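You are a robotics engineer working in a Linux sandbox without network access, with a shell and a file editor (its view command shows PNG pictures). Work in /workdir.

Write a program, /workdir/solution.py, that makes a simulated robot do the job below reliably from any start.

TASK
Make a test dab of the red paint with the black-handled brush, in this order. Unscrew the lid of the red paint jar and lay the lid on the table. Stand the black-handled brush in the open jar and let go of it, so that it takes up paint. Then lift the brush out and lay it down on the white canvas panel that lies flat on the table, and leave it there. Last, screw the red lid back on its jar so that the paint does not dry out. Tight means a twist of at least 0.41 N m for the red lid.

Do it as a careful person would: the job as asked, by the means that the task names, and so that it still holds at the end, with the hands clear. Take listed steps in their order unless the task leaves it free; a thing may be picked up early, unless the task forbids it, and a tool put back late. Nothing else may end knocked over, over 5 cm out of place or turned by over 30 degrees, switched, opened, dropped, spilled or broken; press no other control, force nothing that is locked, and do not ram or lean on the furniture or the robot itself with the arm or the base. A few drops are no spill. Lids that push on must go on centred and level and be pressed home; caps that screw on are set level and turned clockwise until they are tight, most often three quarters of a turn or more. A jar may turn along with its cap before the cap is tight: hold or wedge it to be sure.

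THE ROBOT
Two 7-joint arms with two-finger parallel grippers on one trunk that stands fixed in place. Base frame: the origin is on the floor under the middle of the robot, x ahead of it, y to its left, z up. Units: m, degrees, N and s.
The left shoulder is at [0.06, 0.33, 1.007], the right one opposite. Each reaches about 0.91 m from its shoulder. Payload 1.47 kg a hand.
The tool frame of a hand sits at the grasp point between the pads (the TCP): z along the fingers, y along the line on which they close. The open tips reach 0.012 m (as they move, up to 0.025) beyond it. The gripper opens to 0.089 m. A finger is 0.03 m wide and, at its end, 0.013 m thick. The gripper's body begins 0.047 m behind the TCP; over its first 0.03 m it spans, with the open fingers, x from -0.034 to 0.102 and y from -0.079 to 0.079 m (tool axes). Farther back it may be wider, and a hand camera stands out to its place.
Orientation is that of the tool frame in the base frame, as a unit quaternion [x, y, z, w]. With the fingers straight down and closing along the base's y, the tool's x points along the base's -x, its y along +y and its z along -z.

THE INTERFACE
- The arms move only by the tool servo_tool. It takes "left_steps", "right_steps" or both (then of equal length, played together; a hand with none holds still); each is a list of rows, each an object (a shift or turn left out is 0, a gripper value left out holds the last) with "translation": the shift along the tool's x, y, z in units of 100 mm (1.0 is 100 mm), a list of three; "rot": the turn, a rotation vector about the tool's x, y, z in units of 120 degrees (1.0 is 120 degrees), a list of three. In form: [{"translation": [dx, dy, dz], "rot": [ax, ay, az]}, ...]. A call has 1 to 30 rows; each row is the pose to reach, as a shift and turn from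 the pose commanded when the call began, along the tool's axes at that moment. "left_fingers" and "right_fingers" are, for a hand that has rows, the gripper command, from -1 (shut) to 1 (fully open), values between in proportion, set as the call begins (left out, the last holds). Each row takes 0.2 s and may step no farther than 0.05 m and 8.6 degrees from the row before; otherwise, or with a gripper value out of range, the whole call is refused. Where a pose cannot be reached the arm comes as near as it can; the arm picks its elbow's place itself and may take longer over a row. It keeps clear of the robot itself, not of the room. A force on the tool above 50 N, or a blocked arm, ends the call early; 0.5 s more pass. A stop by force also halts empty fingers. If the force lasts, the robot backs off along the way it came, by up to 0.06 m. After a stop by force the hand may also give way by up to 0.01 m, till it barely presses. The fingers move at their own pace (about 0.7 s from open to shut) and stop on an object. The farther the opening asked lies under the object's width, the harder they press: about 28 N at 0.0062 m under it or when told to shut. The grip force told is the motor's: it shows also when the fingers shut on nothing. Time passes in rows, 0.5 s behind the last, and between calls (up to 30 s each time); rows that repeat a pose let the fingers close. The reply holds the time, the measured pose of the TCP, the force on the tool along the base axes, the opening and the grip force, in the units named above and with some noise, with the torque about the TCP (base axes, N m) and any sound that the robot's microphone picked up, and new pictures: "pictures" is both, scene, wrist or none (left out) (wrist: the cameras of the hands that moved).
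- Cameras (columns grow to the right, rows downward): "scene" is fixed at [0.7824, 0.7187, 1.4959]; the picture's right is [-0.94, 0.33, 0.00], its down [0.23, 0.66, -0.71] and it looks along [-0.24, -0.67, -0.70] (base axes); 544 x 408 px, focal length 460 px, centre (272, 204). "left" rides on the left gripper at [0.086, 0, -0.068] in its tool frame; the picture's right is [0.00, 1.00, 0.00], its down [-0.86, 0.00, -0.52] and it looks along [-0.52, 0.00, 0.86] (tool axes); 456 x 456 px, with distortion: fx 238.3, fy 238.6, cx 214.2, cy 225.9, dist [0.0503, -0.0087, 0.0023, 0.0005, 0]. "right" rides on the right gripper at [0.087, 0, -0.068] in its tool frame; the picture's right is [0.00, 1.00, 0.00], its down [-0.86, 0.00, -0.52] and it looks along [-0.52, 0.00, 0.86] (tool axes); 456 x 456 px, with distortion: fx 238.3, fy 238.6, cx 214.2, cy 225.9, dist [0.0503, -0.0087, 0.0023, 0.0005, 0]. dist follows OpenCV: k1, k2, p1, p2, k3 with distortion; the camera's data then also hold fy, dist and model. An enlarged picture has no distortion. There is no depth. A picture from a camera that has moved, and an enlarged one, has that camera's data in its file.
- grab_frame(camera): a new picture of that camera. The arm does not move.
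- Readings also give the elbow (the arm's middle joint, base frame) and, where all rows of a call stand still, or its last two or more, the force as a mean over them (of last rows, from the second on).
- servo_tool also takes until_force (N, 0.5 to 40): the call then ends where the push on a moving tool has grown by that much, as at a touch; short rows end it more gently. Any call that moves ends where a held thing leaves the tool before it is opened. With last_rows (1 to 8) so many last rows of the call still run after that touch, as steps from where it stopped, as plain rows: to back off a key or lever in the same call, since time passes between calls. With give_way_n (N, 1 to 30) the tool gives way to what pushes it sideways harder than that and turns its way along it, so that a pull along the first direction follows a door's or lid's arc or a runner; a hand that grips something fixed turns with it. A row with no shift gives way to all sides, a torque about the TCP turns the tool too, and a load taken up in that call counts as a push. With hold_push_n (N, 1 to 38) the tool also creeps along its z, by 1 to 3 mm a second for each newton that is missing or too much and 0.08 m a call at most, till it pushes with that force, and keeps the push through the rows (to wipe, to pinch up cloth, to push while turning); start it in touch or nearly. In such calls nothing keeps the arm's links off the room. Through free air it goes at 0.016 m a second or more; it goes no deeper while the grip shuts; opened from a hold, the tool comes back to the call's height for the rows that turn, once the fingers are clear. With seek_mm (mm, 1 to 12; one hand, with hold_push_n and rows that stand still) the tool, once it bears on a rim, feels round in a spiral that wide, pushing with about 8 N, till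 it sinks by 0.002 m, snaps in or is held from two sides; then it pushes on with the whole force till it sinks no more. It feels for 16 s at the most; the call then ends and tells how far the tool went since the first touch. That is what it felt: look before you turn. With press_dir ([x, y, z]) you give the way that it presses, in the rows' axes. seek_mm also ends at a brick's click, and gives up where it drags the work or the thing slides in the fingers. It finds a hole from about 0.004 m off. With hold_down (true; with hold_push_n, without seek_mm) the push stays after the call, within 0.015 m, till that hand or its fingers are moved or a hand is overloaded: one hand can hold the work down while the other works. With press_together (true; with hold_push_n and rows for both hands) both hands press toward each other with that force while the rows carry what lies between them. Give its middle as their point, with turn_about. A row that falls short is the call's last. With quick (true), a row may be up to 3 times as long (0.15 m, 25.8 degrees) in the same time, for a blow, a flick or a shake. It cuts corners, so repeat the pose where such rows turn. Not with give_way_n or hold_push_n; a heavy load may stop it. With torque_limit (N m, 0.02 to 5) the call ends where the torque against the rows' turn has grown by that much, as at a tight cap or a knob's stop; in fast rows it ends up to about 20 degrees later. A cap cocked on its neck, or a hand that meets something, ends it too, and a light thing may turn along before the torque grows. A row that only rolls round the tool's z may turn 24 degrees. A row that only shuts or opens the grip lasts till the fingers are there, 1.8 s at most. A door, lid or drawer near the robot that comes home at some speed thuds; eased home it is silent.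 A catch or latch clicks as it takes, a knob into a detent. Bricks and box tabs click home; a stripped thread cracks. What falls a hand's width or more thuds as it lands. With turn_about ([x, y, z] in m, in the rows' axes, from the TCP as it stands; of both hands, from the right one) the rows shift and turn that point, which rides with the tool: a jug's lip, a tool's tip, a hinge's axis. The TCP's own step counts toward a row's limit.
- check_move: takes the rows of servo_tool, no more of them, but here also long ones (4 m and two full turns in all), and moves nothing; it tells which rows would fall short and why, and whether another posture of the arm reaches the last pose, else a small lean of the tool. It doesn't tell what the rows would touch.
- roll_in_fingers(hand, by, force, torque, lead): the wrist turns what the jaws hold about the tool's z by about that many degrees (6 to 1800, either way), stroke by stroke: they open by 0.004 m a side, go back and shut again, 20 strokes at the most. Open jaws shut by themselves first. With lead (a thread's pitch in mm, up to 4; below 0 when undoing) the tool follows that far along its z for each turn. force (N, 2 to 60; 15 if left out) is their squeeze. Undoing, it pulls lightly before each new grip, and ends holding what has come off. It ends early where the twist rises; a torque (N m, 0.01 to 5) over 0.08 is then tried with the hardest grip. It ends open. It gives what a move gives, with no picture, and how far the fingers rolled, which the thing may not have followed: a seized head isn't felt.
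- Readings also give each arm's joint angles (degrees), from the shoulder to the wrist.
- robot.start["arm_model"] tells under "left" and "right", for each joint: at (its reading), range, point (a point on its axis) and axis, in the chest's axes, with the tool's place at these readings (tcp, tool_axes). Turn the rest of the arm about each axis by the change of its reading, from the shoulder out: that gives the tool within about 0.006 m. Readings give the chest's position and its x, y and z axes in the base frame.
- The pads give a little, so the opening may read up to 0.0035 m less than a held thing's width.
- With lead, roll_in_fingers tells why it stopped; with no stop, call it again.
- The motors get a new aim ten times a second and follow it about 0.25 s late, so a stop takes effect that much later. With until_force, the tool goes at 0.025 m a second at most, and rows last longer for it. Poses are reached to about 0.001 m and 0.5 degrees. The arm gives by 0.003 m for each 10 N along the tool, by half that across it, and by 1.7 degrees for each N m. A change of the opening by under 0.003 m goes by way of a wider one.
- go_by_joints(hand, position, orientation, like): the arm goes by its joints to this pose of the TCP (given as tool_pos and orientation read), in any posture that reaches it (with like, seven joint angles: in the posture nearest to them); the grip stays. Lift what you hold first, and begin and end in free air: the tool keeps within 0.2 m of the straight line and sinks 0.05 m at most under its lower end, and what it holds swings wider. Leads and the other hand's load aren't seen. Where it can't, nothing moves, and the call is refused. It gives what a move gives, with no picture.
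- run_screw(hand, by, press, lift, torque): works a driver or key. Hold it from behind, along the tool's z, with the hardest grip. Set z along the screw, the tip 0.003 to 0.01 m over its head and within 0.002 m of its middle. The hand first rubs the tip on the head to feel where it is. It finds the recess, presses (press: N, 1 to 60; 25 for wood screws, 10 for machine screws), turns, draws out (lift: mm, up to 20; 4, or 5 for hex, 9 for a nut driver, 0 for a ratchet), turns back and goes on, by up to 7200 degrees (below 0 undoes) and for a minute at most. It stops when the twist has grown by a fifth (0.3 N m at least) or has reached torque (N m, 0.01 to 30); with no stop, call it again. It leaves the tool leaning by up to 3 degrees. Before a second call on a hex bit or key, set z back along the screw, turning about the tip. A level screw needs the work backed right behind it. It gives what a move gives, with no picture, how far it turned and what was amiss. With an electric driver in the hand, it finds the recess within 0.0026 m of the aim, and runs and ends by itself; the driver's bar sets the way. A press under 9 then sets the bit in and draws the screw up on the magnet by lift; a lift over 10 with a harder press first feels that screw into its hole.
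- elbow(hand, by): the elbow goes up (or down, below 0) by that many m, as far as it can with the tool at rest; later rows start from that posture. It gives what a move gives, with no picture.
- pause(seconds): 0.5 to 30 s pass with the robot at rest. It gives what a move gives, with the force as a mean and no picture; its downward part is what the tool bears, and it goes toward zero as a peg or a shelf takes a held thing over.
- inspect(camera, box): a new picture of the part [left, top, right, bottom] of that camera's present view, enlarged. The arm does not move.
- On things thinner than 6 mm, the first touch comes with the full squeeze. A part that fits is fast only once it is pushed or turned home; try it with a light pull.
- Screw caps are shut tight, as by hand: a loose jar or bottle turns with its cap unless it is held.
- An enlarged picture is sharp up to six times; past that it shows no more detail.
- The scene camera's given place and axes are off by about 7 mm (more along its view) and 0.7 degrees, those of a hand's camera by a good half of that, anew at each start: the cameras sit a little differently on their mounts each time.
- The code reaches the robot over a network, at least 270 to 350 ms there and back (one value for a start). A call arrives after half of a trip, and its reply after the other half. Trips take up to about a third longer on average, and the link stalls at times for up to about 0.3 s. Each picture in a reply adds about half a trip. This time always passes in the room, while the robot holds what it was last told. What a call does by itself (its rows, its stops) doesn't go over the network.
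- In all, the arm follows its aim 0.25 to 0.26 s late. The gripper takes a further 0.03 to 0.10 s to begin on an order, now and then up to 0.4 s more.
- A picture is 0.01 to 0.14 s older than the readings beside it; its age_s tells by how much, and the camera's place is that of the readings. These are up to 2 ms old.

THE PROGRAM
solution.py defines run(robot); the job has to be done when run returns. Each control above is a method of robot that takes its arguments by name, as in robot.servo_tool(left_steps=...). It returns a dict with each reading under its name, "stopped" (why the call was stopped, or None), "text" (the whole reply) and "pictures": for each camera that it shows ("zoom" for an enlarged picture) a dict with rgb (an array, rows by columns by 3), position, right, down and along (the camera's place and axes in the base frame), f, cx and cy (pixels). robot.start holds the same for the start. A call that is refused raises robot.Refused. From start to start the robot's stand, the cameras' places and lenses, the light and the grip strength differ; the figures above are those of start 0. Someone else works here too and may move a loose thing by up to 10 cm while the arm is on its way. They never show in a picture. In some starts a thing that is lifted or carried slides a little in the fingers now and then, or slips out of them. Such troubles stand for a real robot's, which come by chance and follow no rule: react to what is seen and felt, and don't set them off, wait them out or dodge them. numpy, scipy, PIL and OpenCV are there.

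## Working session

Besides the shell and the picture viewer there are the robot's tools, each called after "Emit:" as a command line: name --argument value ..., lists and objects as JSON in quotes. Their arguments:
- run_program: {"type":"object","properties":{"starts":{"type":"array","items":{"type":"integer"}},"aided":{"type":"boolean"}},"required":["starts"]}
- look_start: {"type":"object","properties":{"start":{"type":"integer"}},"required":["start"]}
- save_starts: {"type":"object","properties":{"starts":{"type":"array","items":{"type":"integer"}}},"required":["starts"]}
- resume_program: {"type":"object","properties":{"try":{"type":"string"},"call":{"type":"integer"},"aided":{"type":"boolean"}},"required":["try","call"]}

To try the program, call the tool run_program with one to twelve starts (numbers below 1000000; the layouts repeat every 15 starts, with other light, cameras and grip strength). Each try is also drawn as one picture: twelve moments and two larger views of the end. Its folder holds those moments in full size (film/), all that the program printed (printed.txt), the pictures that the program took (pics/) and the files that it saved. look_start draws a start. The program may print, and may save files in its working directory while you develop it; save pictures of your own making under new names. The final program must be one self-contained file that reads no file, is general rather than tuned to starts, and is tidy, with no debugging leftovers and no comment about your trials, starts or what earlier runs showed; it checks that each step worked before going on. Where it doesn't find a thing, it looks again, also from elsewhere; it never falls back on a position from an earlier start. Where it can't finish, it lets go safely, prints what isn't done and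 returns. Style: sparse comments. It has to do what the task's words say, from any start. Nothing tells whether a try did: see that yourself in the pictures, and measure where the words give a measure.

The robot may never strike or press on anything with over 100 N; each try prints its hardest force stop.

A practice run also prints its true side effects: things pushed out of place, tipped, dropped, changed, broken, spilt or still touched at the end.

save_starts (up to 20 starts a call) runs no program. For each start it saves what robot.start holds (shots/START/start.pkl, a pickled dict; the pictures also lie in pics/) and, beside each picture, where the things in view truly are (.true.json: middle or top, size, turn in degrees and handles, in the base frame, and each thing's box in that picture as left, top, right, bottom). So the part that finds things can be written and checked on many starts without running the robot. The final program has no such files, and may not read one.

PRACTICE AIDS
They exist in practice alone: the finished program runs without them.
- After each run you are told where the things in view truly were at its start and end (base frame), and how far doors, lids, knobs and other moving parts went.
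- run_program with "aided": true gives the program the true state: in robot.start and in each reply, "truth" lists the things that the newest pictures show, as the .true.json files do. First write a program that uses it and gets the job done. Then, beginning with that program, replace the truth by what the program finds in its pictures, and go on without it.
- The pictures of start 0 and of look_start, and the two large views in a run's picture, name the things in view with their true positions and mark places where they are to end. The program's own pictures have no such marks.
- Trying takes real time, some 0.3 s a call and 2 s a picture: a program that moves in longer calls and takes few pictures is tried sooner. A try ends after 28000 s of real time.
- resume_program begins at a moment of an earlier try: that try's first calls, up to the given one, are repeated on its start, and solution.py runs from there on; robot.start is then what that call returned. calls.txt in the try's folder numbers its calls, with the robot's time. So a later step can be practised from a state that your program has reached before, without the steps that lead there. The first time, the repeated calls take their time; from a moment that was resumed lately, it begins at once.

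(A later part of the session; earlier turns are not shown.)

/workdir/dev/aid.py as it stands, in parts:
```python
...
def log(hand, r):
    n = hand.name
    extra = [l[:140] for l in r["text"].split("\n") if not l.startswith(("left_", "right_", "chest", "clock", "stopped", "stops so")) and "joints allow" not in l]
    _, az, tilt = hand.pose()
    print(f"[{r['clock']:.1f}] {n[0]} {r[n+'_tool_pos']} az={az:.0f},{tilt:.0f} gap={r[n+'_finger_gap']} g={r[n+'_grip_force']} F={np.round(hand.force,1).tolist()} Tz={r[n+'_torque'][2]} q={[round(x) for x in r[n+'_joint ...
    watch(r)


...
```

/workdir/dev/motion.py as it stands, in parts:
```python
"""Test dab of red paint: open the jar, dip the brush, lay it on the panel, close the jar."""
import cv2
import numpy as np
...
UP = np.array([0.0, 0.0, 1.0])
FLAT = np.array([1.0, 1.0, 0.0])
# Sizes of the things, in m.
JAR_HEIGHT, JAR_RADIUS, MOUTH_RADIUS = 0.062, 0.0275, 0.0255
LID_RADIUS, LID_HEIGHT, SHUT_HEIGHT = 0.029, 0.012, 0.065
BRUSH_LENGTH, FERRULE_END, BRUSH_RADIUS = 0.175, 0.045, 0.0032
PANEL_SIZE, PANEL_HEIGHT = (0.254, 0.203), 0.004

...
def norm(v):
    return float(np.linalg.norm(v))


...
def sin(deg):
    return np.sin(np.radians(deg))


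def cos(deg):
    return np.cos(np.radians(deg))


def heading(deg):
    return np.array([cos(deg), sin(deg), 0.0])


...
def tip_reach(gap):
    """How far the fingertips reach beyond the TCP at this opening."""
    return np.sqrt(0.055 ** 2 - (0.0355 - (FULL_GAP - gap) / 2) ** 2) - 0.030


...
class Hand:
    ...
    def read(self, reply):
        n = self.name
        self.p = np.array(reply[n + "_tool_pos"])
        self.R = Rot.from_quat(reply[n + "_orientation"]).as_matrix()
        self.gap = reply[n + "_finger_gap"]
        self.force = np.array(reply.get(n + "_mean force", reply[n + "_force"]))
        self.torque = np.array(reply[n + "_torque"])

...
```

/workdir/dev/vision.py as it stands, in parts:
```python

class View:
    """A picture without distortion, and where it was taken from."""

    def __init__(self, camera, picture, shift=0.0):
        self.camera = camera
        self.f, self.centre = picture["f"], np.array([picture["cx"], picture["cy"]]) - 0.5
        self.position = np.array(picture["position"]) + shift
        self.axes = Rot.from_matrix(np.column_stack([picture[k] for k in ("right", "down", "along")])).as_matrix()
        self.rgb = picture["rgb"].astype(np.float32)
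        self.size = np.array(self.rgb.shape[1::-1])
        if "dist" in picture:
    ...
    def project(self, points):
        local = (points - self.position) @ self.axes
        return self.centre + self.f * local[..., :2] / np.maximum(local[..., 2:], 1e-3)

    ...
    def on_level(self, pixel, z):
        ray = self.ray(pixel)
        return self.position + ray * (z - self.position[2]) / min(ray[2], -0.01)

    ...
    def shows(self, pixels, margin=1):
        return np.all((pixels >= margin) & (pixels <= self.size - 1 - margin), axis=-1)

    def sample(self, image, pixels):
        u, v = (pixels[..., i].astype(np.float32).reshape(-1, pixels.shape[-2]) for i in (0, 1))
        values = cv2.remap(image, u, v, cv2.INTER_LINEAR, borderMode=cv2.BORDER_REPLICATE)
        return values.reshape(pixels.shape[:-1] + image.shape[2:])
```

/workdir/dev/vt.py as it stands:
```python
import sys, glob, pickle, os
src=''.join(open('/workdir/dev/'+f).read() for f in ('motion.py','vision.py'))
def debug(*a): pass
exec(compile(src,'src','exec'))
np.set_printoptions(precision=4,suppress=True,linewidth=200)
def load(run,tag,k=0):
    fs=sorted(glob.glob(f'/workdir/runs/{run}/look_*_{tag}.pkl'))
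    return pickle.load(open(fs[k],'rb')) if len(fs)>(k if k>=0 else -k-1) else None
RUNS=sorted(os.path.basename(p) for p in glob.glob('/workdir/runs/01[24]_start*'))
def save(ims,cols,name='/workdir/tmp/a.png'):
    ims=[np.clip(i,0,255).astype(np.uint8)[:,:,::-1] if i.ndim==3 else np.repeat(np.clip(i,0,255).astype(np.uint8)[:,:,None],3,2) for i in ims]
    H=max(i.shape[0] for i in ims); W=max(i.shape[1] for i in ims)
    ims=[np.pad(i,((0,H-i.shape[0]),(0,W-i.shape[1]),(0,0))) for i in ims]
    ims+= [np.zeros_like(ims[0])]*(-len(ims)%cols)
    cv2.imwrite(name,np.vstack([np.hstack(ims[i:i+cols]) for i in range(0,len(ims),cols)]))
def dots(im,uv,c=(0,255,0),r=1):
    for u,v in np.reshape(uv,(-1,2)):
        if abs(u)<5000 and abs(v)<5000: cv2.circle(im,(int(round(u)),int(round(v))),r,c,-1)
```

View /workdir/tmp/a.png

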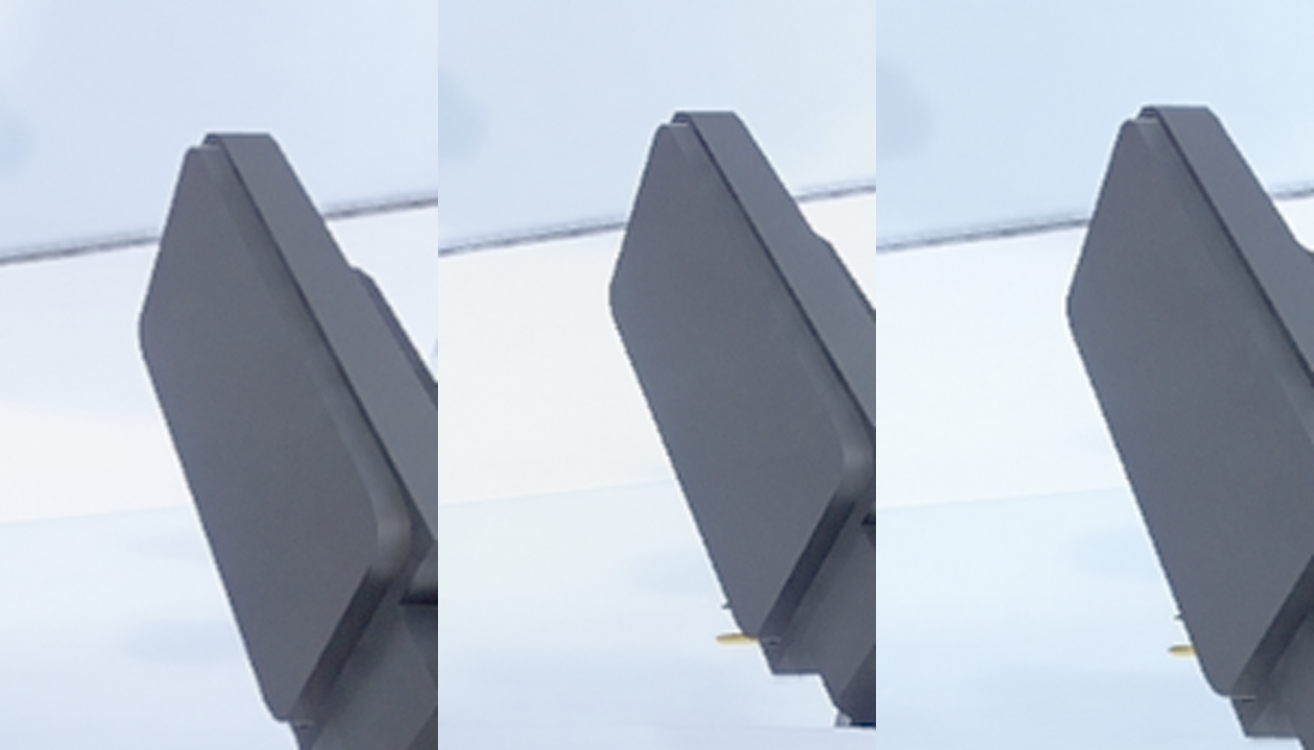

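```bash
cd /workdir && cat >> dev/vision.py <<'E'

    @cached_property
    def balanced(self):
        """The colours, scaled so that the white table reads 1."""
        pixels = self.rgb[::4, ::4].reshape(-1, 3)
        least = pixels.min(axis=1)
        return self.rgb / np.median(pixels[least >= np.percentile(least, 75)], axis=0)

    @cached_property
    def brightness(self):
        return self.balanced.mean(axis=2)

    @cached_property
    def redness(self):
        red, green, blue = np.moveaxis(cv2.GaussianBlur(self.balanced, (0, 0), 0.7), 2, 0)
        return (red - np.maximum(green, blue)) / (red + 0.15)


def fit_outline(view, image, outline, guess, search, contrast):
    """Fits outline(params) -> (points, tangents, inner points) to where image falls off outward.

    Returns the params and the share of the outline that lies on such an edge."""
    params = np.array(guess, float)
    for span in (search, search / 2, 0.002, 0.0015):
        points, tangents, inner = outline(params)
        scale = view.scale(points.mean(axis=0))
        pixels = view.project(points)
        normals = (view.project(points + 1e-4 * tangents) - pixels) @ [[0, 1], [-1, 0]]
        normals /= np.linalg.norm(normals, axis=1, keepdims=True) + 1e-9
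        normals *= np.sign(np.sum(normals * (pixels - view.project(inner)), axis=1, keepdims=True))
        steps = np.arange(-span * scale - 3, span * scale + 3, 0.25)
        profiles = view.sample(image, pixels[:, None] + steps[:, None] * normals[:, None])
        fall = -ndimage.gaussian_filter1d(profiles, 5, axis=1, order=1, mode="nearest") * 16
        seen = (fall.max(axis=1) > contrast) & view.shows(pixels, 3)
        if seen.sum() < 12:
            return params, 0.0
        edges = pixels + steps[fall.argmax(axis=1), None] * normals

        def misses(trial):
            return np.sum((view.project(outline(trial)[0]) - edges) * normals, axis=1)[seen] / scale * 1000

        params = least_squares(misses, params, loss="cauchy", f_scale=span * 150, x_scale=0.001, max_nfev=25).x
    return params, np.sum(np.abs(misses(params)) < max(0.5, 600 / scale)) / len(points)


def ring(count=90):
    return np.array([heading(a) for a in np.arange(count) * 360 / count])


def fit_lid(view, middle, free=FLAT, search=0.006):
    """The middle of a level lid; free marks the coordinates that may differ from the guess."""
    out, free = ring(), np.eye(3)[np.array(free, bool)]
    near = out @ (view.position - middle) > LID_RADIUS
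    edge = out * LID_RADIUS + np.where(near, -0.5, 0.5)[:, None] * LID_HEIGHT * UP
    shift, share = fit_outline(view, view.redness, lambda s: (middle + s @ free + edge, np.cross(UP, out), middle + s @ free),
                               np.zeros(len(free)), search, 0.12)
    return middle + shift @ free, share


def fit_mouth(view, middle, search=0.006):
    """The middle of the open jar's mouth."""
    out, free = ring(), np.eye(3)[:2]
    shift, share = fit_outline(view, view.redness - view.brightness,
                               lambda s: (middle + s @ free + out * MOUTH_RADIUS, np.cross(UP, out), middle + s @ free),
                               np.zeros(2), search, 0.08)
    return middle + shift @ free, share


def fit_fingers(view, tcp, axes, gap):
    """How far the fingers seem to lie from where they are, along the tool's axes."""
    tip, side = tip_reach(gap) + G[0], gap / 2
    edges = [((-0.010, side, tip), (0.010, side, tip)),
             ((-G[1], side, tip - 0.005), (-G[1], side, tip - 0.022)),
             ((G[2], side + 0.004, tip), (G[2], side + 0.007, tip)),
             ((G[2], side + G[3], tip - 0.004), (G[2], side + G[3], tip - 0.014))]
    points = np.vstack([np.linspace(a, b, 10) for a, b in edges])
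    tangents = np.repeat([np.subtract(b, a) * 50 for a, b in edges], 10, axis=0)
    inner = np.tile([0, side + 0.003, tip - 0.012], (len(points), 1))
    points, tangents, inner = (np.vstack([a, a * [1, -1, 1]]) @ axes.T for a in (points, tangents, inner))
    return fit_outline(view, -view.brightness, lambda s: (tcp + axes @ s + points, tangents, tcp + axes @ s + inner),
                       np.zeros(3), 0.012, 0.15)
G=[0,0.015,0.015,0.009]
E
sed -i 's/^import cv2$/from functools import cached_property\n\nimport cv2/' dev/motion.py
cat > tmp/t.py <<'E'
exec(open('/workdir/dev/vt.py').read())
ims=[]
for run in RUNS:
    out=[]
    for tag in ('over-lid','slant-lid'):
        d=load(run,tag); v=View('left',d['pic']); T=np.array(d['truth']['red lid']['centre'])
        m,sh=fit_lid(v,T,(1,1,1),0.008); p,R,g=d['hands']['left']
        out+= [np.round(R.T@(m-T)*1000,1), round(sh,2)]
    for tag in ('brushnear','fetch','brush'):
        d=load(run,tag); v=View('left',d['pic']); p,R,g=d['hands']['left']
        if d is None: continue
        s,sh=fit_fingers(v,p,R,g); out+=[np.round(s*1000,1),round(sh,2)]
        break
    print(run,*out)
E
python tmp/t.py
```

```text
012_start0 [ 0.1 -3.4 -0.5] 1.0 [-0.9 -3.4 -0.1] 0.97 [ 1.4 -3.7 -3.6] 0.75
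014_start1 [-3.6  3.4  6.7] 1.0 [-5.1  3.7  8. ] 0.93 [-3.9  4.3  4.4] 0.72
014_start10 [3.1 3.  0.4] 1.0 [2.1 2.9 1.2] 0.97 [ 2.8  1.8 -3.1] 0.75
014_start11 [-10.4  -2.7  14.1] 1.0 [-11.3  -2.8  14.7] 0.98 [-9.2 -1.6  9.4] 0.75
014_start12 [-2.4  2.  10.5] 1.0 [-3.3  2.6 11.3] 0.94 [-2.5  2.3  6.1] 0.68
014_start13 [-0.6 -1.7  5.3] 1.0 [-1.9 -1.9  6.8] 0.94 [-0.7 -2.   2.3] 0.75
014_start2 [ 3.3 -0.2 -3.3] 1.0 [ 2.5 -0.4 -3.2] 0.96 [ 4.9 -1.5 -7.4] 0.75
014_start4 [2.3 1.  3.1] 1.0 [1.1 1.2 3.8] 0.92 [ 1.8  2.2 -0.8] 0.75
014_start5 [ 2.7 -1.3  3.4] 1.0 [ 1.7 -1.5  4.8] 0.97 [ 3.7 -1.8 -0.1] 0.75
014_start6 [ 5.2  1.5 -7.5] 1.0 [ 4.1  1.6 -7.3] 0.97 [  5.4   1.1 -11.2] 0.75
014_start7 [0.6 0.3 9.7] 1.0 [-0.5  0.5 10.3] 0.92 [0.4 1.3 7.2] 0.64
014_start8 [-2.4  1.   1.4] 1.0 [-3.6  0.8  1.8] 0.96 [-1.2  0.6 -2.5] 0.75
014_start9 [3.5 2.9 1.2] 1.0 [3.4 3.3 0.3] 0.96 [ 4.8  2.6 -2.9] 0.75
```

```bash
cd /workdir && cat > tmp/t.py <<'E'
exec(open('/workdir/dev/vt.py').read())
# joint fit of finger geometry + per-run shift on measured edges
def model(Gs,gap):
    zt,xw,xa,t,za,dy=Gs
    tip,side=tip_reach(gap)+zt,gap/2+dy
    edges=[((-0.009,side,tip),(0.009,side,tip)),((-xw,side,tip-.005),(-xw,side,tip-.022)),
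           ((xa,side+.004,tip+za),(xa,side+.007,tip+za)),((xa,side+t,tip-.004),(xa,side+t,tip-.013))]
    P=np.vstack([np.linspace(a,b,10) for a,b in edges]); T=np.repeat([np.subtract(b,a)*50 for a,b in edges],10,axis=0)
    I=np.tile([0,side+.003,tip-.012],(len(P),1))
    return [np.vstack([a,a*[1,-1,1]]) for a in (P,T,I)]
data=[]
for run in RUNS:
  for tag in ('brushnear-brush','brush'):
    d=load(run,tag); v=View('left',d['pic']); p,R,g=d['hands']['left']
    d2=load(run,'slant-lid'); v2=View('left',d2['pic']); T=np.array(d2['truth']['red lid']['centre']); m,_=fit_lid(v2,T,(1,1,1),0.008)
    data.append((v,p,R,g,d2['hands']['left'][1].T@(m-T),run))
def edges(v,p,R,P,T,I,span):
    W=p+P@R.T; px=v.project(W); n=(v.project(W+1e-4*T@R.T)-px)@[[0,1],[-1,0]]; n/=np.linalg.norm(n,axis=1,keepdims=True)
    n*=np.sign(np.sum(n*(px-v.project(p+I@R.T)),axis=1,keepdims=True)); sc=v.scale(p)
    st=np.arange(-span*sc,span*sc,.25); pr=v.sample(-v.brightness,px[:,None]+st[:,None]*n[:,None]); f=-ndimage.gaussian_filter1d(pr,5,axis=1,order=1,mode='nearest')
    return px+st[f.argmax(1),None]*n,n,sc
Gs=np.array([-0.003,.014,.015,.009,0,0]); S=np.array([d[4] for d in data])
for span in (.005,.003,.002):
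    E=[edges(v,p,R,*(lambda m:(m[0]+s,m[1],m[2]+s))(model(Gs,g)),span) for (v,p,R,g,_,_),s in zip(data,S)]
    def res(x):
        G_=x[:6]; S_=x[6:].reshape(-1,3); r=[]
        for (v,p,R,g,e,_),s,(ed,n,sc) in zip(data,S_,E):
            r.append(np.sum((v.project(p+(model(G_,g)[0]+s)@R.T)-ed)*n,1)/sc*1000)
        r.append([(G_[2]-.015)*1e3,G_[4]*1e3,G_[5]*1e3])
        return np.concatenate(r)
    o=least_squares(res,np.r_[Gs,S.ravel()],loss='cauchy',f_scale=.4,x_scale=.001,max_nfev=15); Gs=o.x[:6]; S=o.x[6:].reshape(-1,3)
    print(Gs*1000,np.median(np.abs(o.fun)))
D=(S-np.array([d[4] for d in data]))*1000
print(D.mean(0),D.std(0), (S[::2]-S[1::2]).mean(0)*1000,(S[::2]-S[1::2]).std(0)*1000)
ims=[]
for (v,p,R,g,_,_),s in list(zip(data,S))[:6:2]:
    im=cv2.resize(v.rgb[280:456,100:370],None,fx=2,fy=2,interpolation=cv2.INTER_CUBIC); dots(im,(v.project(p+(model(Gs,g)[0]+s)@R.T)-[100,280]+.5)*2-.5); ims.append(im)
save(ims,3)
E
python tmp/t.py
```

```text
[-3.3065 14.6227 15.1246  7.3234 -0.11    0.216 ] 0.052204633433264314
[-13.1788  14.4948  15.       7.2965  -0.0604   0.032 ] 0.045826838142909776
[-39.2646  14.5042  15.       7.2976  -0.073    0.0349] 0.0531994683226181
[ 1.3627 -0.0271 35.3078] [0.5258 0.7407 0.5487] [ 0.1611 -0.1147 -0.1981] [0.4155 0.3255 0.3118]
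```

View /workdir/tmp/a.png

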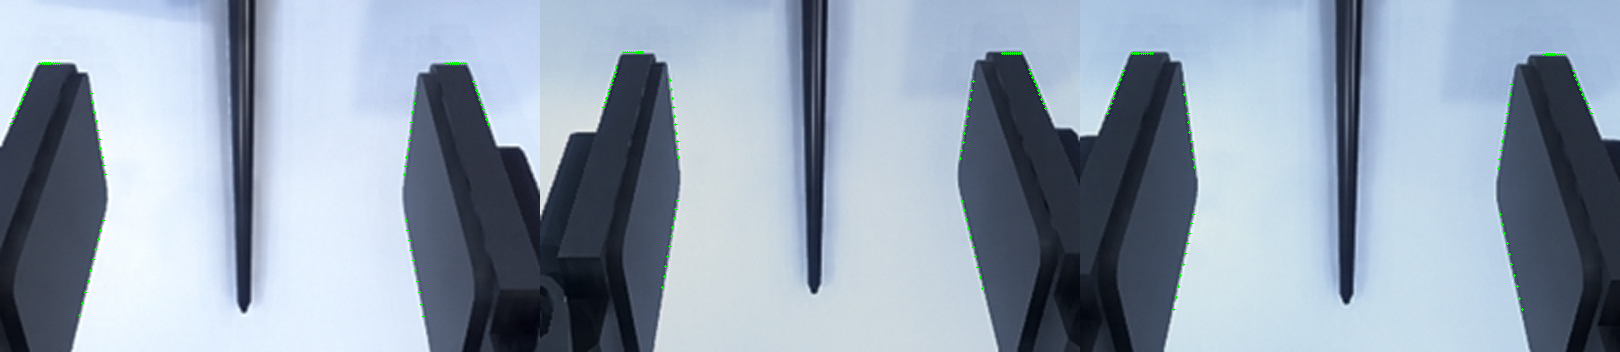

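```bash
cd /workdir && python - <<'E'
s=open('dev/vision.py').read()
a=s.index("    tip, side = tip_reach(gap) + G[0]"); b=s.index("    points = np.vstack([np.linspace(a, b, 10)")
s=s[:a]+'''    tip, side = tip_reach(gap) + G[0], gap / 2
    edges = [((-0.009, side, tip), (0.009, side, tip)),
             ((-0.0145, side, tip - 0.005), (-0.0145, side, tip - 0.022)),
             ((0.015, side + 0.0035, tip), (0.015, side + 0.006, tip)),
             ((0.015, side + 0.0073, tip - 0.003), (0.015, side + 0.0073, tip - 0.012))]
'''+s[b:]
s=s.replace("G=[0,0.015,0.015,0.009]","G=[-0.002,0.0286,0.0286,0.006,0.006]")
s=s.replace("edge = out * LID_RADIUS + np.where(near, -0.5, 0.5)[:, None] * LID_HEIGHT * UP","edge = np.where(near[:,None], out*G[2]-G[4]*UP, out*G[1]+G[3]*UP)")
open('dev/vision.py','w').write(s)
E
cat > tmp/t.py <<'E'
exec(open('/workdir/dev/vt.py').read())
def calib(run):
    d=load(run,'brushnear-brush'); p,R,g=d['hands']['left']; s,sh=fit_fingers(View('left',d['pic']),p,R,g); return s,sh
def V(d,s): return View('left',d['pic'],-d['hands']['left'][1]@s)
S={r:calib(r) for r in RUNS}; print([round(x[1],2) for x in S.values()])
for r in (0.029,0.0286,0.0283):
  G[1]=G[2]=r
  for tag in ('over-lid','slant-lid','fetch-lid','carried-lid'):
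    E=[];F=[];SH=[]
    for run in RUNS:
        d=load(run,tag)
        if d is None: continue
        v=V(d,S[run][0]); T=np.array(d['truth']['red lid']['centre'])
        m,sh=fit_lid(v,T,(1,1,1)); E.append(d['hands']['left'][1].T@(m-T)*1000); SH.append(sh)
    print(r,tag,np.mean(E,0).round(2),np.std(E,0).round(2),np.round(min(SH),2))
for MOUTH_RADIUS in (0.0255,0.025,0.0245,0.024):
  for tag in ('over2-jar','slant2-jar','held-jar'):
    E=[];SH=[]
    for run in RUNS:
        d=load(run,tag)
        if d is None: continue
        v=V(d,S[run][0]); T=np.array(d['truth']['jar of red paint']['centre'])+.031*UP
        m,sh=fit_mouth(v,T); E.append((m-T)*1000); SH.append(sh)
    print(MOUTH_RADIUS,tag,np.mean(E,0).round(2),np.std(E,0).round(2),np.round([min(SH),np.mean(SH)],2))
E
python tmp/t.py
```

```text
[np.float64(1.0), np.float64(1.0), np.float64(1.0), np.float64(1.0), np.float64(1.0), np.float64(1.0), np.float64(1.0), np.float64(1.0), np.float64(1.0), np.float64(0.95), np.float64(0.94), np.float64(1.0), np.float64(1.0)]
0.029 over-lid [-0.52  0.02  1.59] [0.63 0.83 0.65] 1.0
0.029 slant-lid [-1.54  0.09  2.18] [0.51 0.74 0.6 ] 0.91
0.029 fetch-lid [-1.55  0.11  1.94] [0.43 0.62 0.61] 0.96
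0.029 carried-lid [-2.17  0.12  1.7 ] [0.63 0.56 0.9 ] 0.68
0.0286 over-lid [-0.24  0.02 -0.61] [0.64 0.84 0.66] 1.0
0.0286 slant-lid [-0.55  0.09  0.48] [0.51 0.74 0.58] 0.91
0.0286 fetch-lid [-0.56  0.11  0.4 ] [0.42 0.62 0.57] 0.96
0.0286 carried-lid [-1.15  0.12  0.68] [0.61 0.56 0.85] 0.67
0.0283 over-lid [-0.03  0.01 -2.25] [0.64 0.84 0.68] 1.0
0.0283 slant-lid [ 0.18  0.08 -0.78] [0.51 0.75 0.58] 0.91
0.0283 fetch-lid [ 0.18  0.11 -0.76] [0.41 0.61 0.54] 0.94
0.0283 carried-lid [-0.39  0.12 -0.08] [0.61 0.56 0.81] 0.67
0.0255 over2-jar [ 0.57 -0.95  0.  ] [1.08 1.34 0.  ] [0.24 0.29]
0.0255 slant2-jar [ 0.31 -1.56  0.  ] [0.57 0.63 0.  ] [0.32 0.35]
0.0255 held-jar [ 0.02 -1.6   0.  ] [0.59 0.51 0.  ] [0.3  0.35]
0.025 over2-jar [ 0.45 -0.66  0.  ] [0.75 1.09 0.  ] [0.28 0.36]
0.025 slant2-jar [ 0.31 -1.22  0.  ] [0.32 0.59 0.  ] [0.41 0.5 ]
0.025 held-jar [ 0.18 -1.22  0.  ] [0.43 0.44 0.  ] [0.4  0.48]
0.0245 over2-jar [ 0.6  -0.53  0.  ] [0.79 0.76 0.  ] [0.28 0.48]
0.0245 slant2-jar [ 0.36 -0.8   0.  ] [0.55 0.61 0.  ] [0.7  0.95]
0.0245 held-jar [ 0.3  -0.72  0.  ] [0.55 0.45 0.  ] [0.69 0.94]
0.024 over2-jar [ 0.73 -0.07  0.  ] [0.74 0.68 0.  ] [0.3  0.55]
0.024 slant2-jar [ 0.46 -0.38  0.  ] [0.55 0.59 0.  ] [0.53 0.88]
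0.024 held-jar [ 0.41 -0.31  0.  ] [0.54 0.45 0.  ] [0.51 0.87]
```

```bash
cd /workdir && python - <<'E'
s=open('dev/vision.py').read()
s=s.replace("\nG=[-0.002,0.0286,0.0286,0.006,0.006]","").replace("tip_reach(gap) + G[0]","tip_reach(gap) - 0.002")
s=s.replace("edge = np.where(near[:,None], out*G[2]-G[4]*UP, out*G[1]+G[3]*UP)","edge = out * LID_RADIUS + np.where(near, -0.46, 0.46)[:, None] * LID_HEIGHT * UP")
open('dev/vision.py','w').write(s)
s=open('dev/motion.py').read()
s=s.replace("0.062, 0.0275, 0.0255","0.062, 0.0275, 0.0243").replace("= 0.029, 0.012, 0.065","= 0.0286, 0.012, 0.065")
open('dev/motion.py','w').write(s)
E
cat >> dev/vt.py <<'E'
_S={}
def calib(run):
    if run not in _S:
        d=load(run,'brushnear-brush'); p,R,g=d['hands']['left']; _S[run]=fit_fingers(View('left',d['pic']),p,R,g)[0]
    return _S[run]
def V(run,d): return View(d['cam'],d['pic'],-d['hands']['left'][1]@calib(run) if d['cam']=='left' else 0.0)
E
cat > tmp/t.py <<'E'
exec(open('/workdir/dev/vt.py').read())
ims=[]
for run in RUNS[:7]:
    d=load(run,'over2-jar')
    if d is None: continue
    v=V(run,d); T=np.array(d['truth']['jar of red paint']['centre'])+.031*UP
    m,sh=fit_mouth(v,T); im=v.rgb.copy(); dots(im,v.project(m+ring()*MOUTH_RADIUS)); ims.append(im[60:400,60:400]); print(sh)
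save(ims,5)
E
python tmp/t.py
```

```text
0.5555555555555556
0.4777777777777778
0.32222222222222224
0.43333333333333335
0.4777777777777778
0.5
```

View /workdir/tmp/a.png

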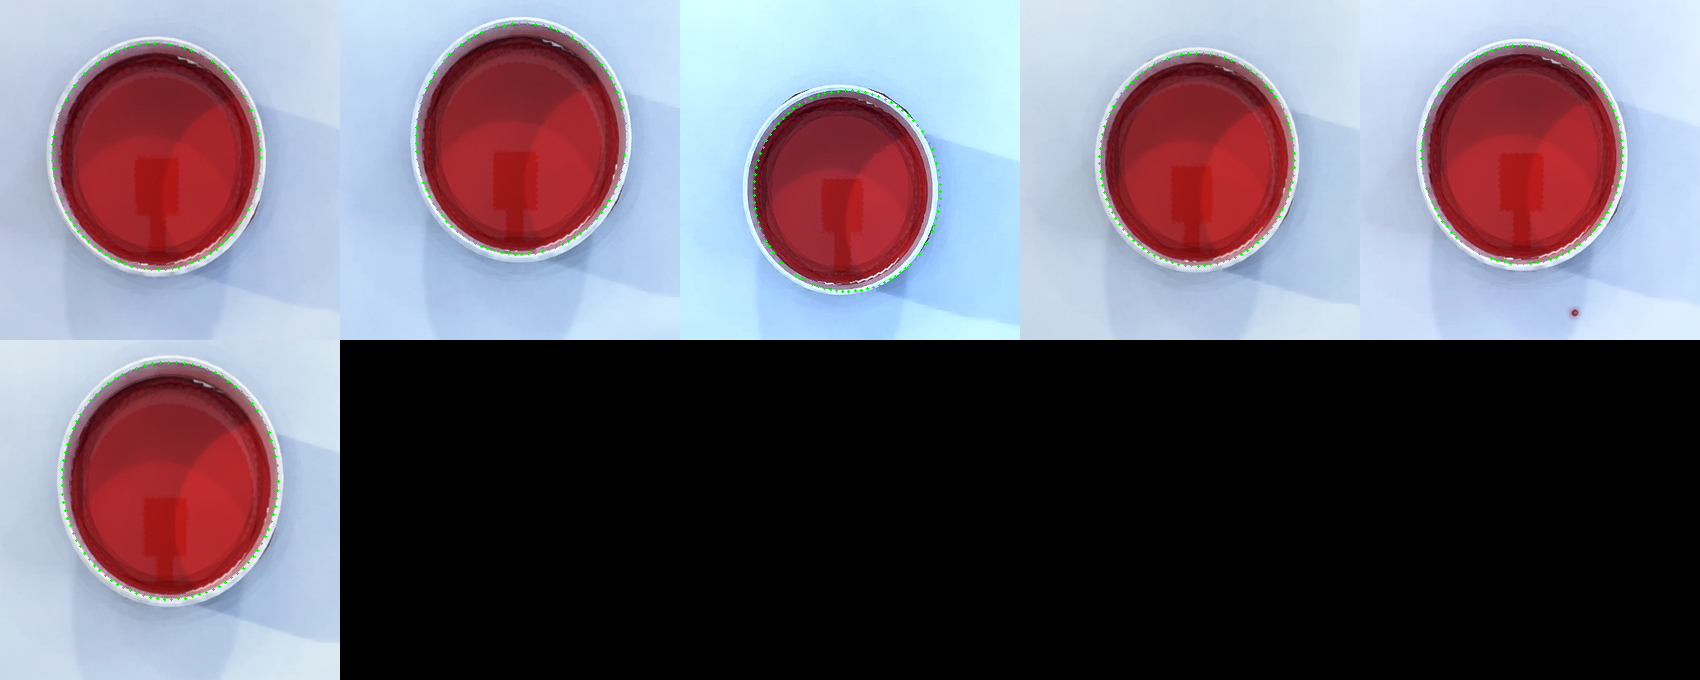

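```bash
cd /workdir && python - <<'E'
s=open('dev/vision.py').read()
a=s.index("def fit_lid("); b=s.index("def fit_fingers(")
s=s[:a]+'''def fit_lid(view, middle, free=FLAT, hinge=None, search=0.008):
    """The lid's middle and its tilt about hinge; free marks the coordinates that may differ from the guess."""
    out, free = ring(), np.eye(3)[np.array(free, bool)]
    near = out @ (view.position - middle) > LID_RADIUS
    edge = out * LID_RADIUS + np.where(near, -0.46, 0.46)[:, None] * LID_HEIGHT * UP

    def outline(params):
        centre = middle + params[:len(free)] @ free
        tipped = 0 if hinge is None else np.cross(hinge, edge) * params[-1] / LID_RADIUS
        return centre + edge + tipped, np.cross(UP, out), centre

    params, share = fit_outline(view, view.redness, outline, np.zeros(len(free) + (hinge is not None)), search, 0.12)
    tilt = 0.0 if hinge is None else np.degrees(params[-1] / LID_RADIUS)
    return Fit(outline(params)[2], share, tilt)


def fit_mouth(view, middle, search=0.01):
    """The middle of the open jar's mouth."""
    out = ring()

    def outline(params):
        centre = middle + np.r_[params, 0]
        return centre + out * MOUTH_RADIUS, np.cross(UP, out), centre

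    params, share = fit_outline(view, np.minimum(view.redness - view.brightness, -0.35), outline, [0, 0], search, 0.07)
    return Fit(outline(params)[2], share, 0.0)


def red_patches(view, z=None):
    """Places of red patches about as wide as the lid, on the level z or else as far off as their size tells."""
    mask = cv2.morphologyEx((view.redness > 0.22).astype(np.uint8), cv2.MORPH_OPEN, np.ones((3, 3)))
    places = []
    for contour in cv2.findContours(mask, cv2.RETR_EXTERNAL, cv2.CHAIN_APPROX_NONE)[0]:
        pixel, sides, _ = cv2.minAreaRect(contour)
        pixel, (narrow, wide) = np.array(pixel), np.sort(sides) + 1
        if narrow < max(6, 0.3 * wide):
            continue
        if z is None:
            ray = view.ray(pixel)
            places.append(view.position + ray * 2 * LID_RADIUS * view.f / wide / (ray @ view.axes[:, 2]))
        elif 0.03 < wide / view.scale(view.on_level(pixel, z)) < 0.09:
            places.append(view.on_level(pixel, z))
    return places


'''+s[b:]
s=s.replace("\n\nclass View:",'\n\nFit = namedtuple("Fit", "middle share tilt")\n\n\nclass View:',1)
s=s.replace('''        return (red - np.maximum(green, blue)) / (red + 0.15)
''','''        return (red - np.maximum(green, blue)) / (red + 0.15)

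    def from_above(self, middle, half, step):
        """The level through middle as a map (rows along x, columns along y): points, colours, where it is in view."""
        line = np.arange(-half, half, step)
        points = middle + np.stack([*np.meshgrid(line, line, indexing="ij"), np.zeros((len(line),) * 2)], axis=-1)
        pixels = self.project(points)
        return points, self.sample(self.balanced, pixels), self.shows(pixels, 2)
''')
s+='''

def thin_dark(light, width):
    """How much darker than their bright surroundings lines up to width pixels wide are (0 to 1)."""
    around = cv2.morphologyEx(light, cv2.MORPH_CLOSE, cv2.getStructuringElement(cv2.MORPH_ELLIPSE, (int(width) | 1,) * 2))
    return np.where(around > 0.4, 1 - light / np.maximum(around, 0.4), 0).astype(np.float32)


def find_lying_brush(view, near, half=0.3):
    """Tip of the black-handled brush and the direction from there to the handle's end, or None."""
    step = max(0.001, 0.7 / view.scale(near))
    points, colours, seen = view.from_above(near, half, step)
    dark = thin_dark(colours.min(axis=2), 0.02 / step) * seen
    labels, count = ndimage.label(dark > 0.33, np.ones((3, 3)))
    best, found = np.inf, None
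    for label, box in enumerate(ndimage.find_objects(labels), 1):
        part = labels[box] == label
        if part.sum() * step ** 2 < 3e-4:
            continue
        spots, tints, weights = points[box][part], colours[box][part], dark[box][part] ** 3
        centre = np.average(spots, axis=0, weights=weights)
        spreads, axes = np.linalg.eigh(np.cov(spots[:, :2].T, aweights=weights))
        way = np.r_[axes[:, 1], 0]
        along = (spots - centre) @ way
        length = np.ptp(along)
        if not 0.86 * BRUSH_LENGTH < length < 1.12 * BRUSH_LENGTH or spreads[0] > 0.004 ** 2:
            continue
        centre, along = centre + way * (along.max() + along.min()) / 2, along - (along.max() + along.min()) / 2
        handle, front, back = (np.average(tints[zone], axis=0, weights=weights[zone]) for zone in
                               (np.abs(along) < 0.035, along > length / 2 - 0.02, along < 0.02 - length / 2))
        debug("brush?", centre, length, handle, np.ptp(front), np.ptp(back))  #DEV
        way = -way if np.ptp(front) > np.ptp(back) else way
        doubt = handle.max() + 4 * np.ptp(handle)
        if doubt < min(best, BLACK):
            best, found = doubt, (centre - way * BRUSH_LENGTH / 2, way)
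    return found
BLACK=2


def standing_brush(jar, toward):
    """Tip and direction of a brush that rests in the jar, leaning toward that heading."""
    way = heading(toward) * sin(REST_LEAN) + UP * cos(REST_LEAN)
    on_rim = jar + JAR_HEIGHT * UP + (MOUTH_RADIUS - 0.003) * heading(toward)
    return on_rim - way * (JAR_HEIGHT - 0.004) / way[2], way


def find_standing_brush(view, jar):
    """The heading toward which the brush leans out of the jar, or None."""
    dark = cv2.GaussianBlur(thin_dark(view.brightness, 0.02 * view.scale(jar + 0.1 * UP)), (0, 0), 1.5)
    headings = np.arange(-180, 180, 1.0)
    along = np.linspace(0.085, 0.155, 30)[:, None]
    pixels = view.project(np.array([tip + along * way for tip, way in (standing_brush(jar, h) for h in headings)]))
    scores = ndimage.uniform_filter1d((view.sample(dark, pixels) * view.shows(pixels)).mean(axis=1), 5, mode="wrap")
    debug("standing", scores.max(), headings[scores.argmax()])  #DEV
    return headings[scores.argmax()] if scores.max() > 0.25 else None


def find_panel(view, near, half=0.3):
    """Middle of the panel and the heading of its long side, or None."""
    step = 0.002
    points, colours, seen = view.from_above(near, half, step)
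    colours = np.log(cv2.GaussianBlur(colours, (0, 0), 0.7) + 0.05)
    light, warmth = colours.mean(axis=2), colours[..., 0] - colours[..., 2]
    clear = ndimage.binary_erosion(seen & (colours.min(axis=2) > -0.9), iterations=3)
    maps = np.dstack([light, warmth, clear]).astype(np.float32)
    n = len(light)
    long, short = (int(round(side / step / 2)) for side in PANEL_SIZE)
    best = (0.0, None, None)
    for yaw in np.arange(-90, 90, 2.0):
        spin = cv2.getRotationMatrix2D((n / 2, n / 2), -yaw, 1)
        light, warmth, clear = np.moveaxis(cv2.warpAffine(maps, spin, (n, n)), 2, 0)
        sides = []
        for axis, away, length in ((0, long, short), (1, short, long)):
            before, after = (np.roll(light, k, axis) for k in (2, -2))
            seam = np.clip((np.minimum(before, after) - light) / 0.03, -1, 1)
            change = np.clip((np.roll(warmth, 2, axis) - np.roll(warmth, -2, axis)) / 0.03, -1, 1)
            for sign in (1, -1):
                edge = ndimage.uniform_filter1d((seam + sign * change + 0.3) * (clear > 0.9), 2 * length, 1 - axis, mode="constant")
                sides.append(ndimage.shift(np.maximum(edge, 0), np.eye(2)[axis] * -sign * away, order=0))
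        score = np.sqrt(sides).mean(axis=0) ** 2
        if score.max() > best[0]:
            best = (score.max(), cv2.invertAffineTransform(spin) @ [*np.unravel_index(score.argmax(), score.shape)[::-1], 1], yaw)
    score, place, yaw = best
    debug("panel", score)  #DEV
    return (points[0, 0] + step * np.r_[place[::-1], 0], yaw) if score > 0.3 else None
'''
open('dev/vision.py','w').write(s)
s=open('dev/motion.py').read()
s=s.replace("from functools","from collections import namedtuple\nfrom functools").replace("PANEL_SIZE, PANEL_HEIGHT =","REST_LEAN = 35.5\nPANEL_SIZE, PANEL_HEIGHT =").replace("0.0275, 0.0243","0.0275, 0.0241")
open('dev/motion.py','w').write(s)
E
cat > tmp/t.py <<'E'
exec(open('/workdir/dev/vt.py').read())
import time
def stat(name,E,SH,O):
    print(name,len(E),np.mean(E,0).round(1),'max',np.abs(E).max(0).round(1),'share',np.round([min(SH),np.mean(SH)],2),'other',np.round(max(O+[0]),2))
for tag,k in (('over2',0),('over2-jar',0),('slant2',0),('slant2-jar',0),('ready',1),('held-jar',0),('stands',0),('aside1',0),('regrasp',0),('out',0)):
    E=[];SH=[];O=[]
    for run in RUNS:
        d=load(run,tag,k)
        if d is None: continue
        v=V(run,d); T=np.array(d['truth']['jar of red paint']['centre'])+.031*UP
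        fs=sorted([fit_mouth(v,p) for p in red_patches(v,.812)],key=lambda f:-f.share)
        if not fs: print('none',run,tag); continue
        E.append((fs[0].middle-T)*1000); SH.append(fs[0].share); O+=[f.share for f in fs if norm(f.middle-T)>.01]
        O+=[fit_lid(v,p).share*0 for p in red_patches(v,.809)]
    stat('mouth '+tag,E,SH,O)
for tag,k in (('wide',0),('over',0),('slant',0),('ready',0),('held-lid',0),('laid',0),('fetch',0),('brush',0),('aside1',0),('shut',0)):
    E=[];SH=[];O=[]
    for run in RUNS[1:]:
        d=load(run,tag,k)
        if d is None: continue
        v=V(run,d); T=np.array(d['truth']['red lid']['centre'])
        fs=sorted([fit_lid(v,p) for p in red_patches(v,T[2])],key=lambda f:-f.share)
        if not fs: print('none',run,tag); continue
        E.append((fs[0].middle-T)*1000); SH.append(fs[0].share); O+=[f.share for f in fs if norm(f.middle-T)>.01]
    stat('lid '+tag,E,SH,O)
for tag in ('lowered-lid','carried-lid','hover-lid'):
    E=[];SH=[]
    for run in RUNS:
        d=load(run,tag)
        if d is None: continue
        v=V(run,d); T=np.array(d['truth']['red lid']['centre']); p,R,g=d['hands']['left']
        f=fit_lid(v,p+.018*R[:,2],(1,1,1),R[:,1]); E.append(np.r_[R.T@(f.middle-T)*1000,f.tilt]); SH.append(f.share)
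    stat(tag,E,SH,[])
E
python tmp/t.py
```

```text
mouth over2 11 [ 0.5 -0.1  0. ] max [1.7 1.4 0. ] share [0.94 0.98] other 0.31
mouth over2-jar 11 [ 0.4 -0.2  0. ] max [1.6 1.5 0. ] share [0.77 0.97] other 0.0
mouth slant2 11 [ 0.5 -0.2  0. ] max [1.6 1.6 0. ] share [0.57 0.76] other 0.4
mouth slant2-jar 11 [ 0.5 -0.3  0. ] max [1.5 1.7 0. ] share [0.51 0.86] other 0.0
mouth ready 11 [ 0.5 -0.2  0. ] max [1.7 1.6 0. ] share [0.64 0.79] other 0.4
mouth held-jar 11 [ 0.4 -0.3  0. ] max [1.3 1.  0. ] share [0.51 0.86] other 0.0
mouth stands 13 [-71.9  13.4   0. ] max [94.6 22.   0. ] share [0.23 0.41] other 0.42
mouth aside1 13 [-7.8  3.9  0. ] max [101.3  52.8   0. ] share [0.41 0.56] other 0.47
mouth regrasp 11 [ 0.1 -0.   0. ] max [1.3 0.9 0. ] share [0.5  0.59] other 0.48
mouth out 11 [ 0.2 -0.   0. ] max [1.1 2.  0. ] share [0.54 0.65] other 0.39
lid wide 12 [ 0.1 -0.1  0. ] max [2.5 2.6 0. ] share [0.76 0.84] other 0
lid over 12 [-0.  -0.1  0. ] max [1.3 1.5 0. ] share [0.67 0.94] other 0
lid slant 12 [ 0.  -0.4  0. ] max [1.2 1.5 0. ] share [0.89 0.97] other 0
lid ready 12 [-0.1 -0.5  0. ] max [1.3 1.5 0. ] share [0.71 0.93] other 0
lid held-lid 12 [-0.2 -0.2  0. ] max [1.4 1.2 0. ] share [0.52 0.71] other 0
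lid laid 12 [-0.1 -0.3  0. ] max [1.5 1.  0. ] share [0.84 0.97] other 0.5
lid fetch 10 [ 0.1 -0.4  0. ] max [1.1 1.1 0. ] share [0.71 0.96] other 0.34
lid brush 12 [-0.2 -0.   0. ] max [3.1 2.5 0. ] share [0.76 0.86] other 0.29
lid aside1 12 [11.3 -6.5  0. ] max [137.   79.4   0. ] share [0.49 0.76] other 0.49
lid shut 10 [-0.3 -0.6  0. ] max [2.  1.6 0. ] share [0.49 0.57] other 0
lowered-lid 13 [-0.3  0.1 -0.1 -1.3] max [1.3 1.3 1.5 3.3] share [0.9  0.97] other 0
carried-lid 11 [-0.3  0.1 -0.3 -0.2] max [1.  1.2 1.6 2.3] share [0.93 0.98] other 0
hover-lid 11 [ 3.5  0.3 -0.6 -5.8] max [6.1 1.3 3.3 9.3] share [0.51 0.61] other 0
```

```bash
cd /workdir && cat > tmp/t.py <<'E'
exec(open('/workdir/dev/vt.py').read())
ims=[]
for tag,what in (('held-lid',0),('shut-lid',0),('slant2-jar',1),('regrasp',1)):
    L=[]
    for run in RUNS[1:]:
        d=load(run,tag)
        if d is None: continue
        v=V(run,d)
        T=np.array(d['truth']['jar of red paint']['centre'])+.031*UP if what else np.array(d['truth']['red lid']['centre'])
        f=(fit_mouth if what else fit_lid)(v,T); L.append((f.share,run,v,f))
    sh,run,v,f=min(L,key=lambda x:x[0]); print(tag,run,sh)
    im=v.rgb.copy(); out=ring(); near=out@(v.position-f.middle)>LID_RADIUS
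    P=f.middle+(out*MOUTH_RADIUS if what else out*LID_RADIUS+np.where(near,-.46,.46)[:,None]*LID_HEIGHT*UP)
    feat=(np.minimum(v.redness-v.brightness,-.35)+1.1)*300 if what else v.redness*300+30
    if tag=='regrasp':
        c=v.project(f.middle).astype(int); c=np.maximum(c-57,0); im,feat=(cv2.resize(a[c[1]:c[1]+114,c[0]:c[0]+114],None,fx=4,fy=4) for a in (im,feat)); dots(im,(v.project(P)-c+.5)*4)
    else: dots(im,v.project(P))
    ims+=[im,feat]
save(ims,4)
E
python tmp/t.py
```

```text
held-lid 014_start7 0.5333333333333333
shut-lid 014_start5 0.4222222222222222
slant2-jar 014_start9 0.6111111111111112
regrasp 014_start8 0.4888888888888889
```

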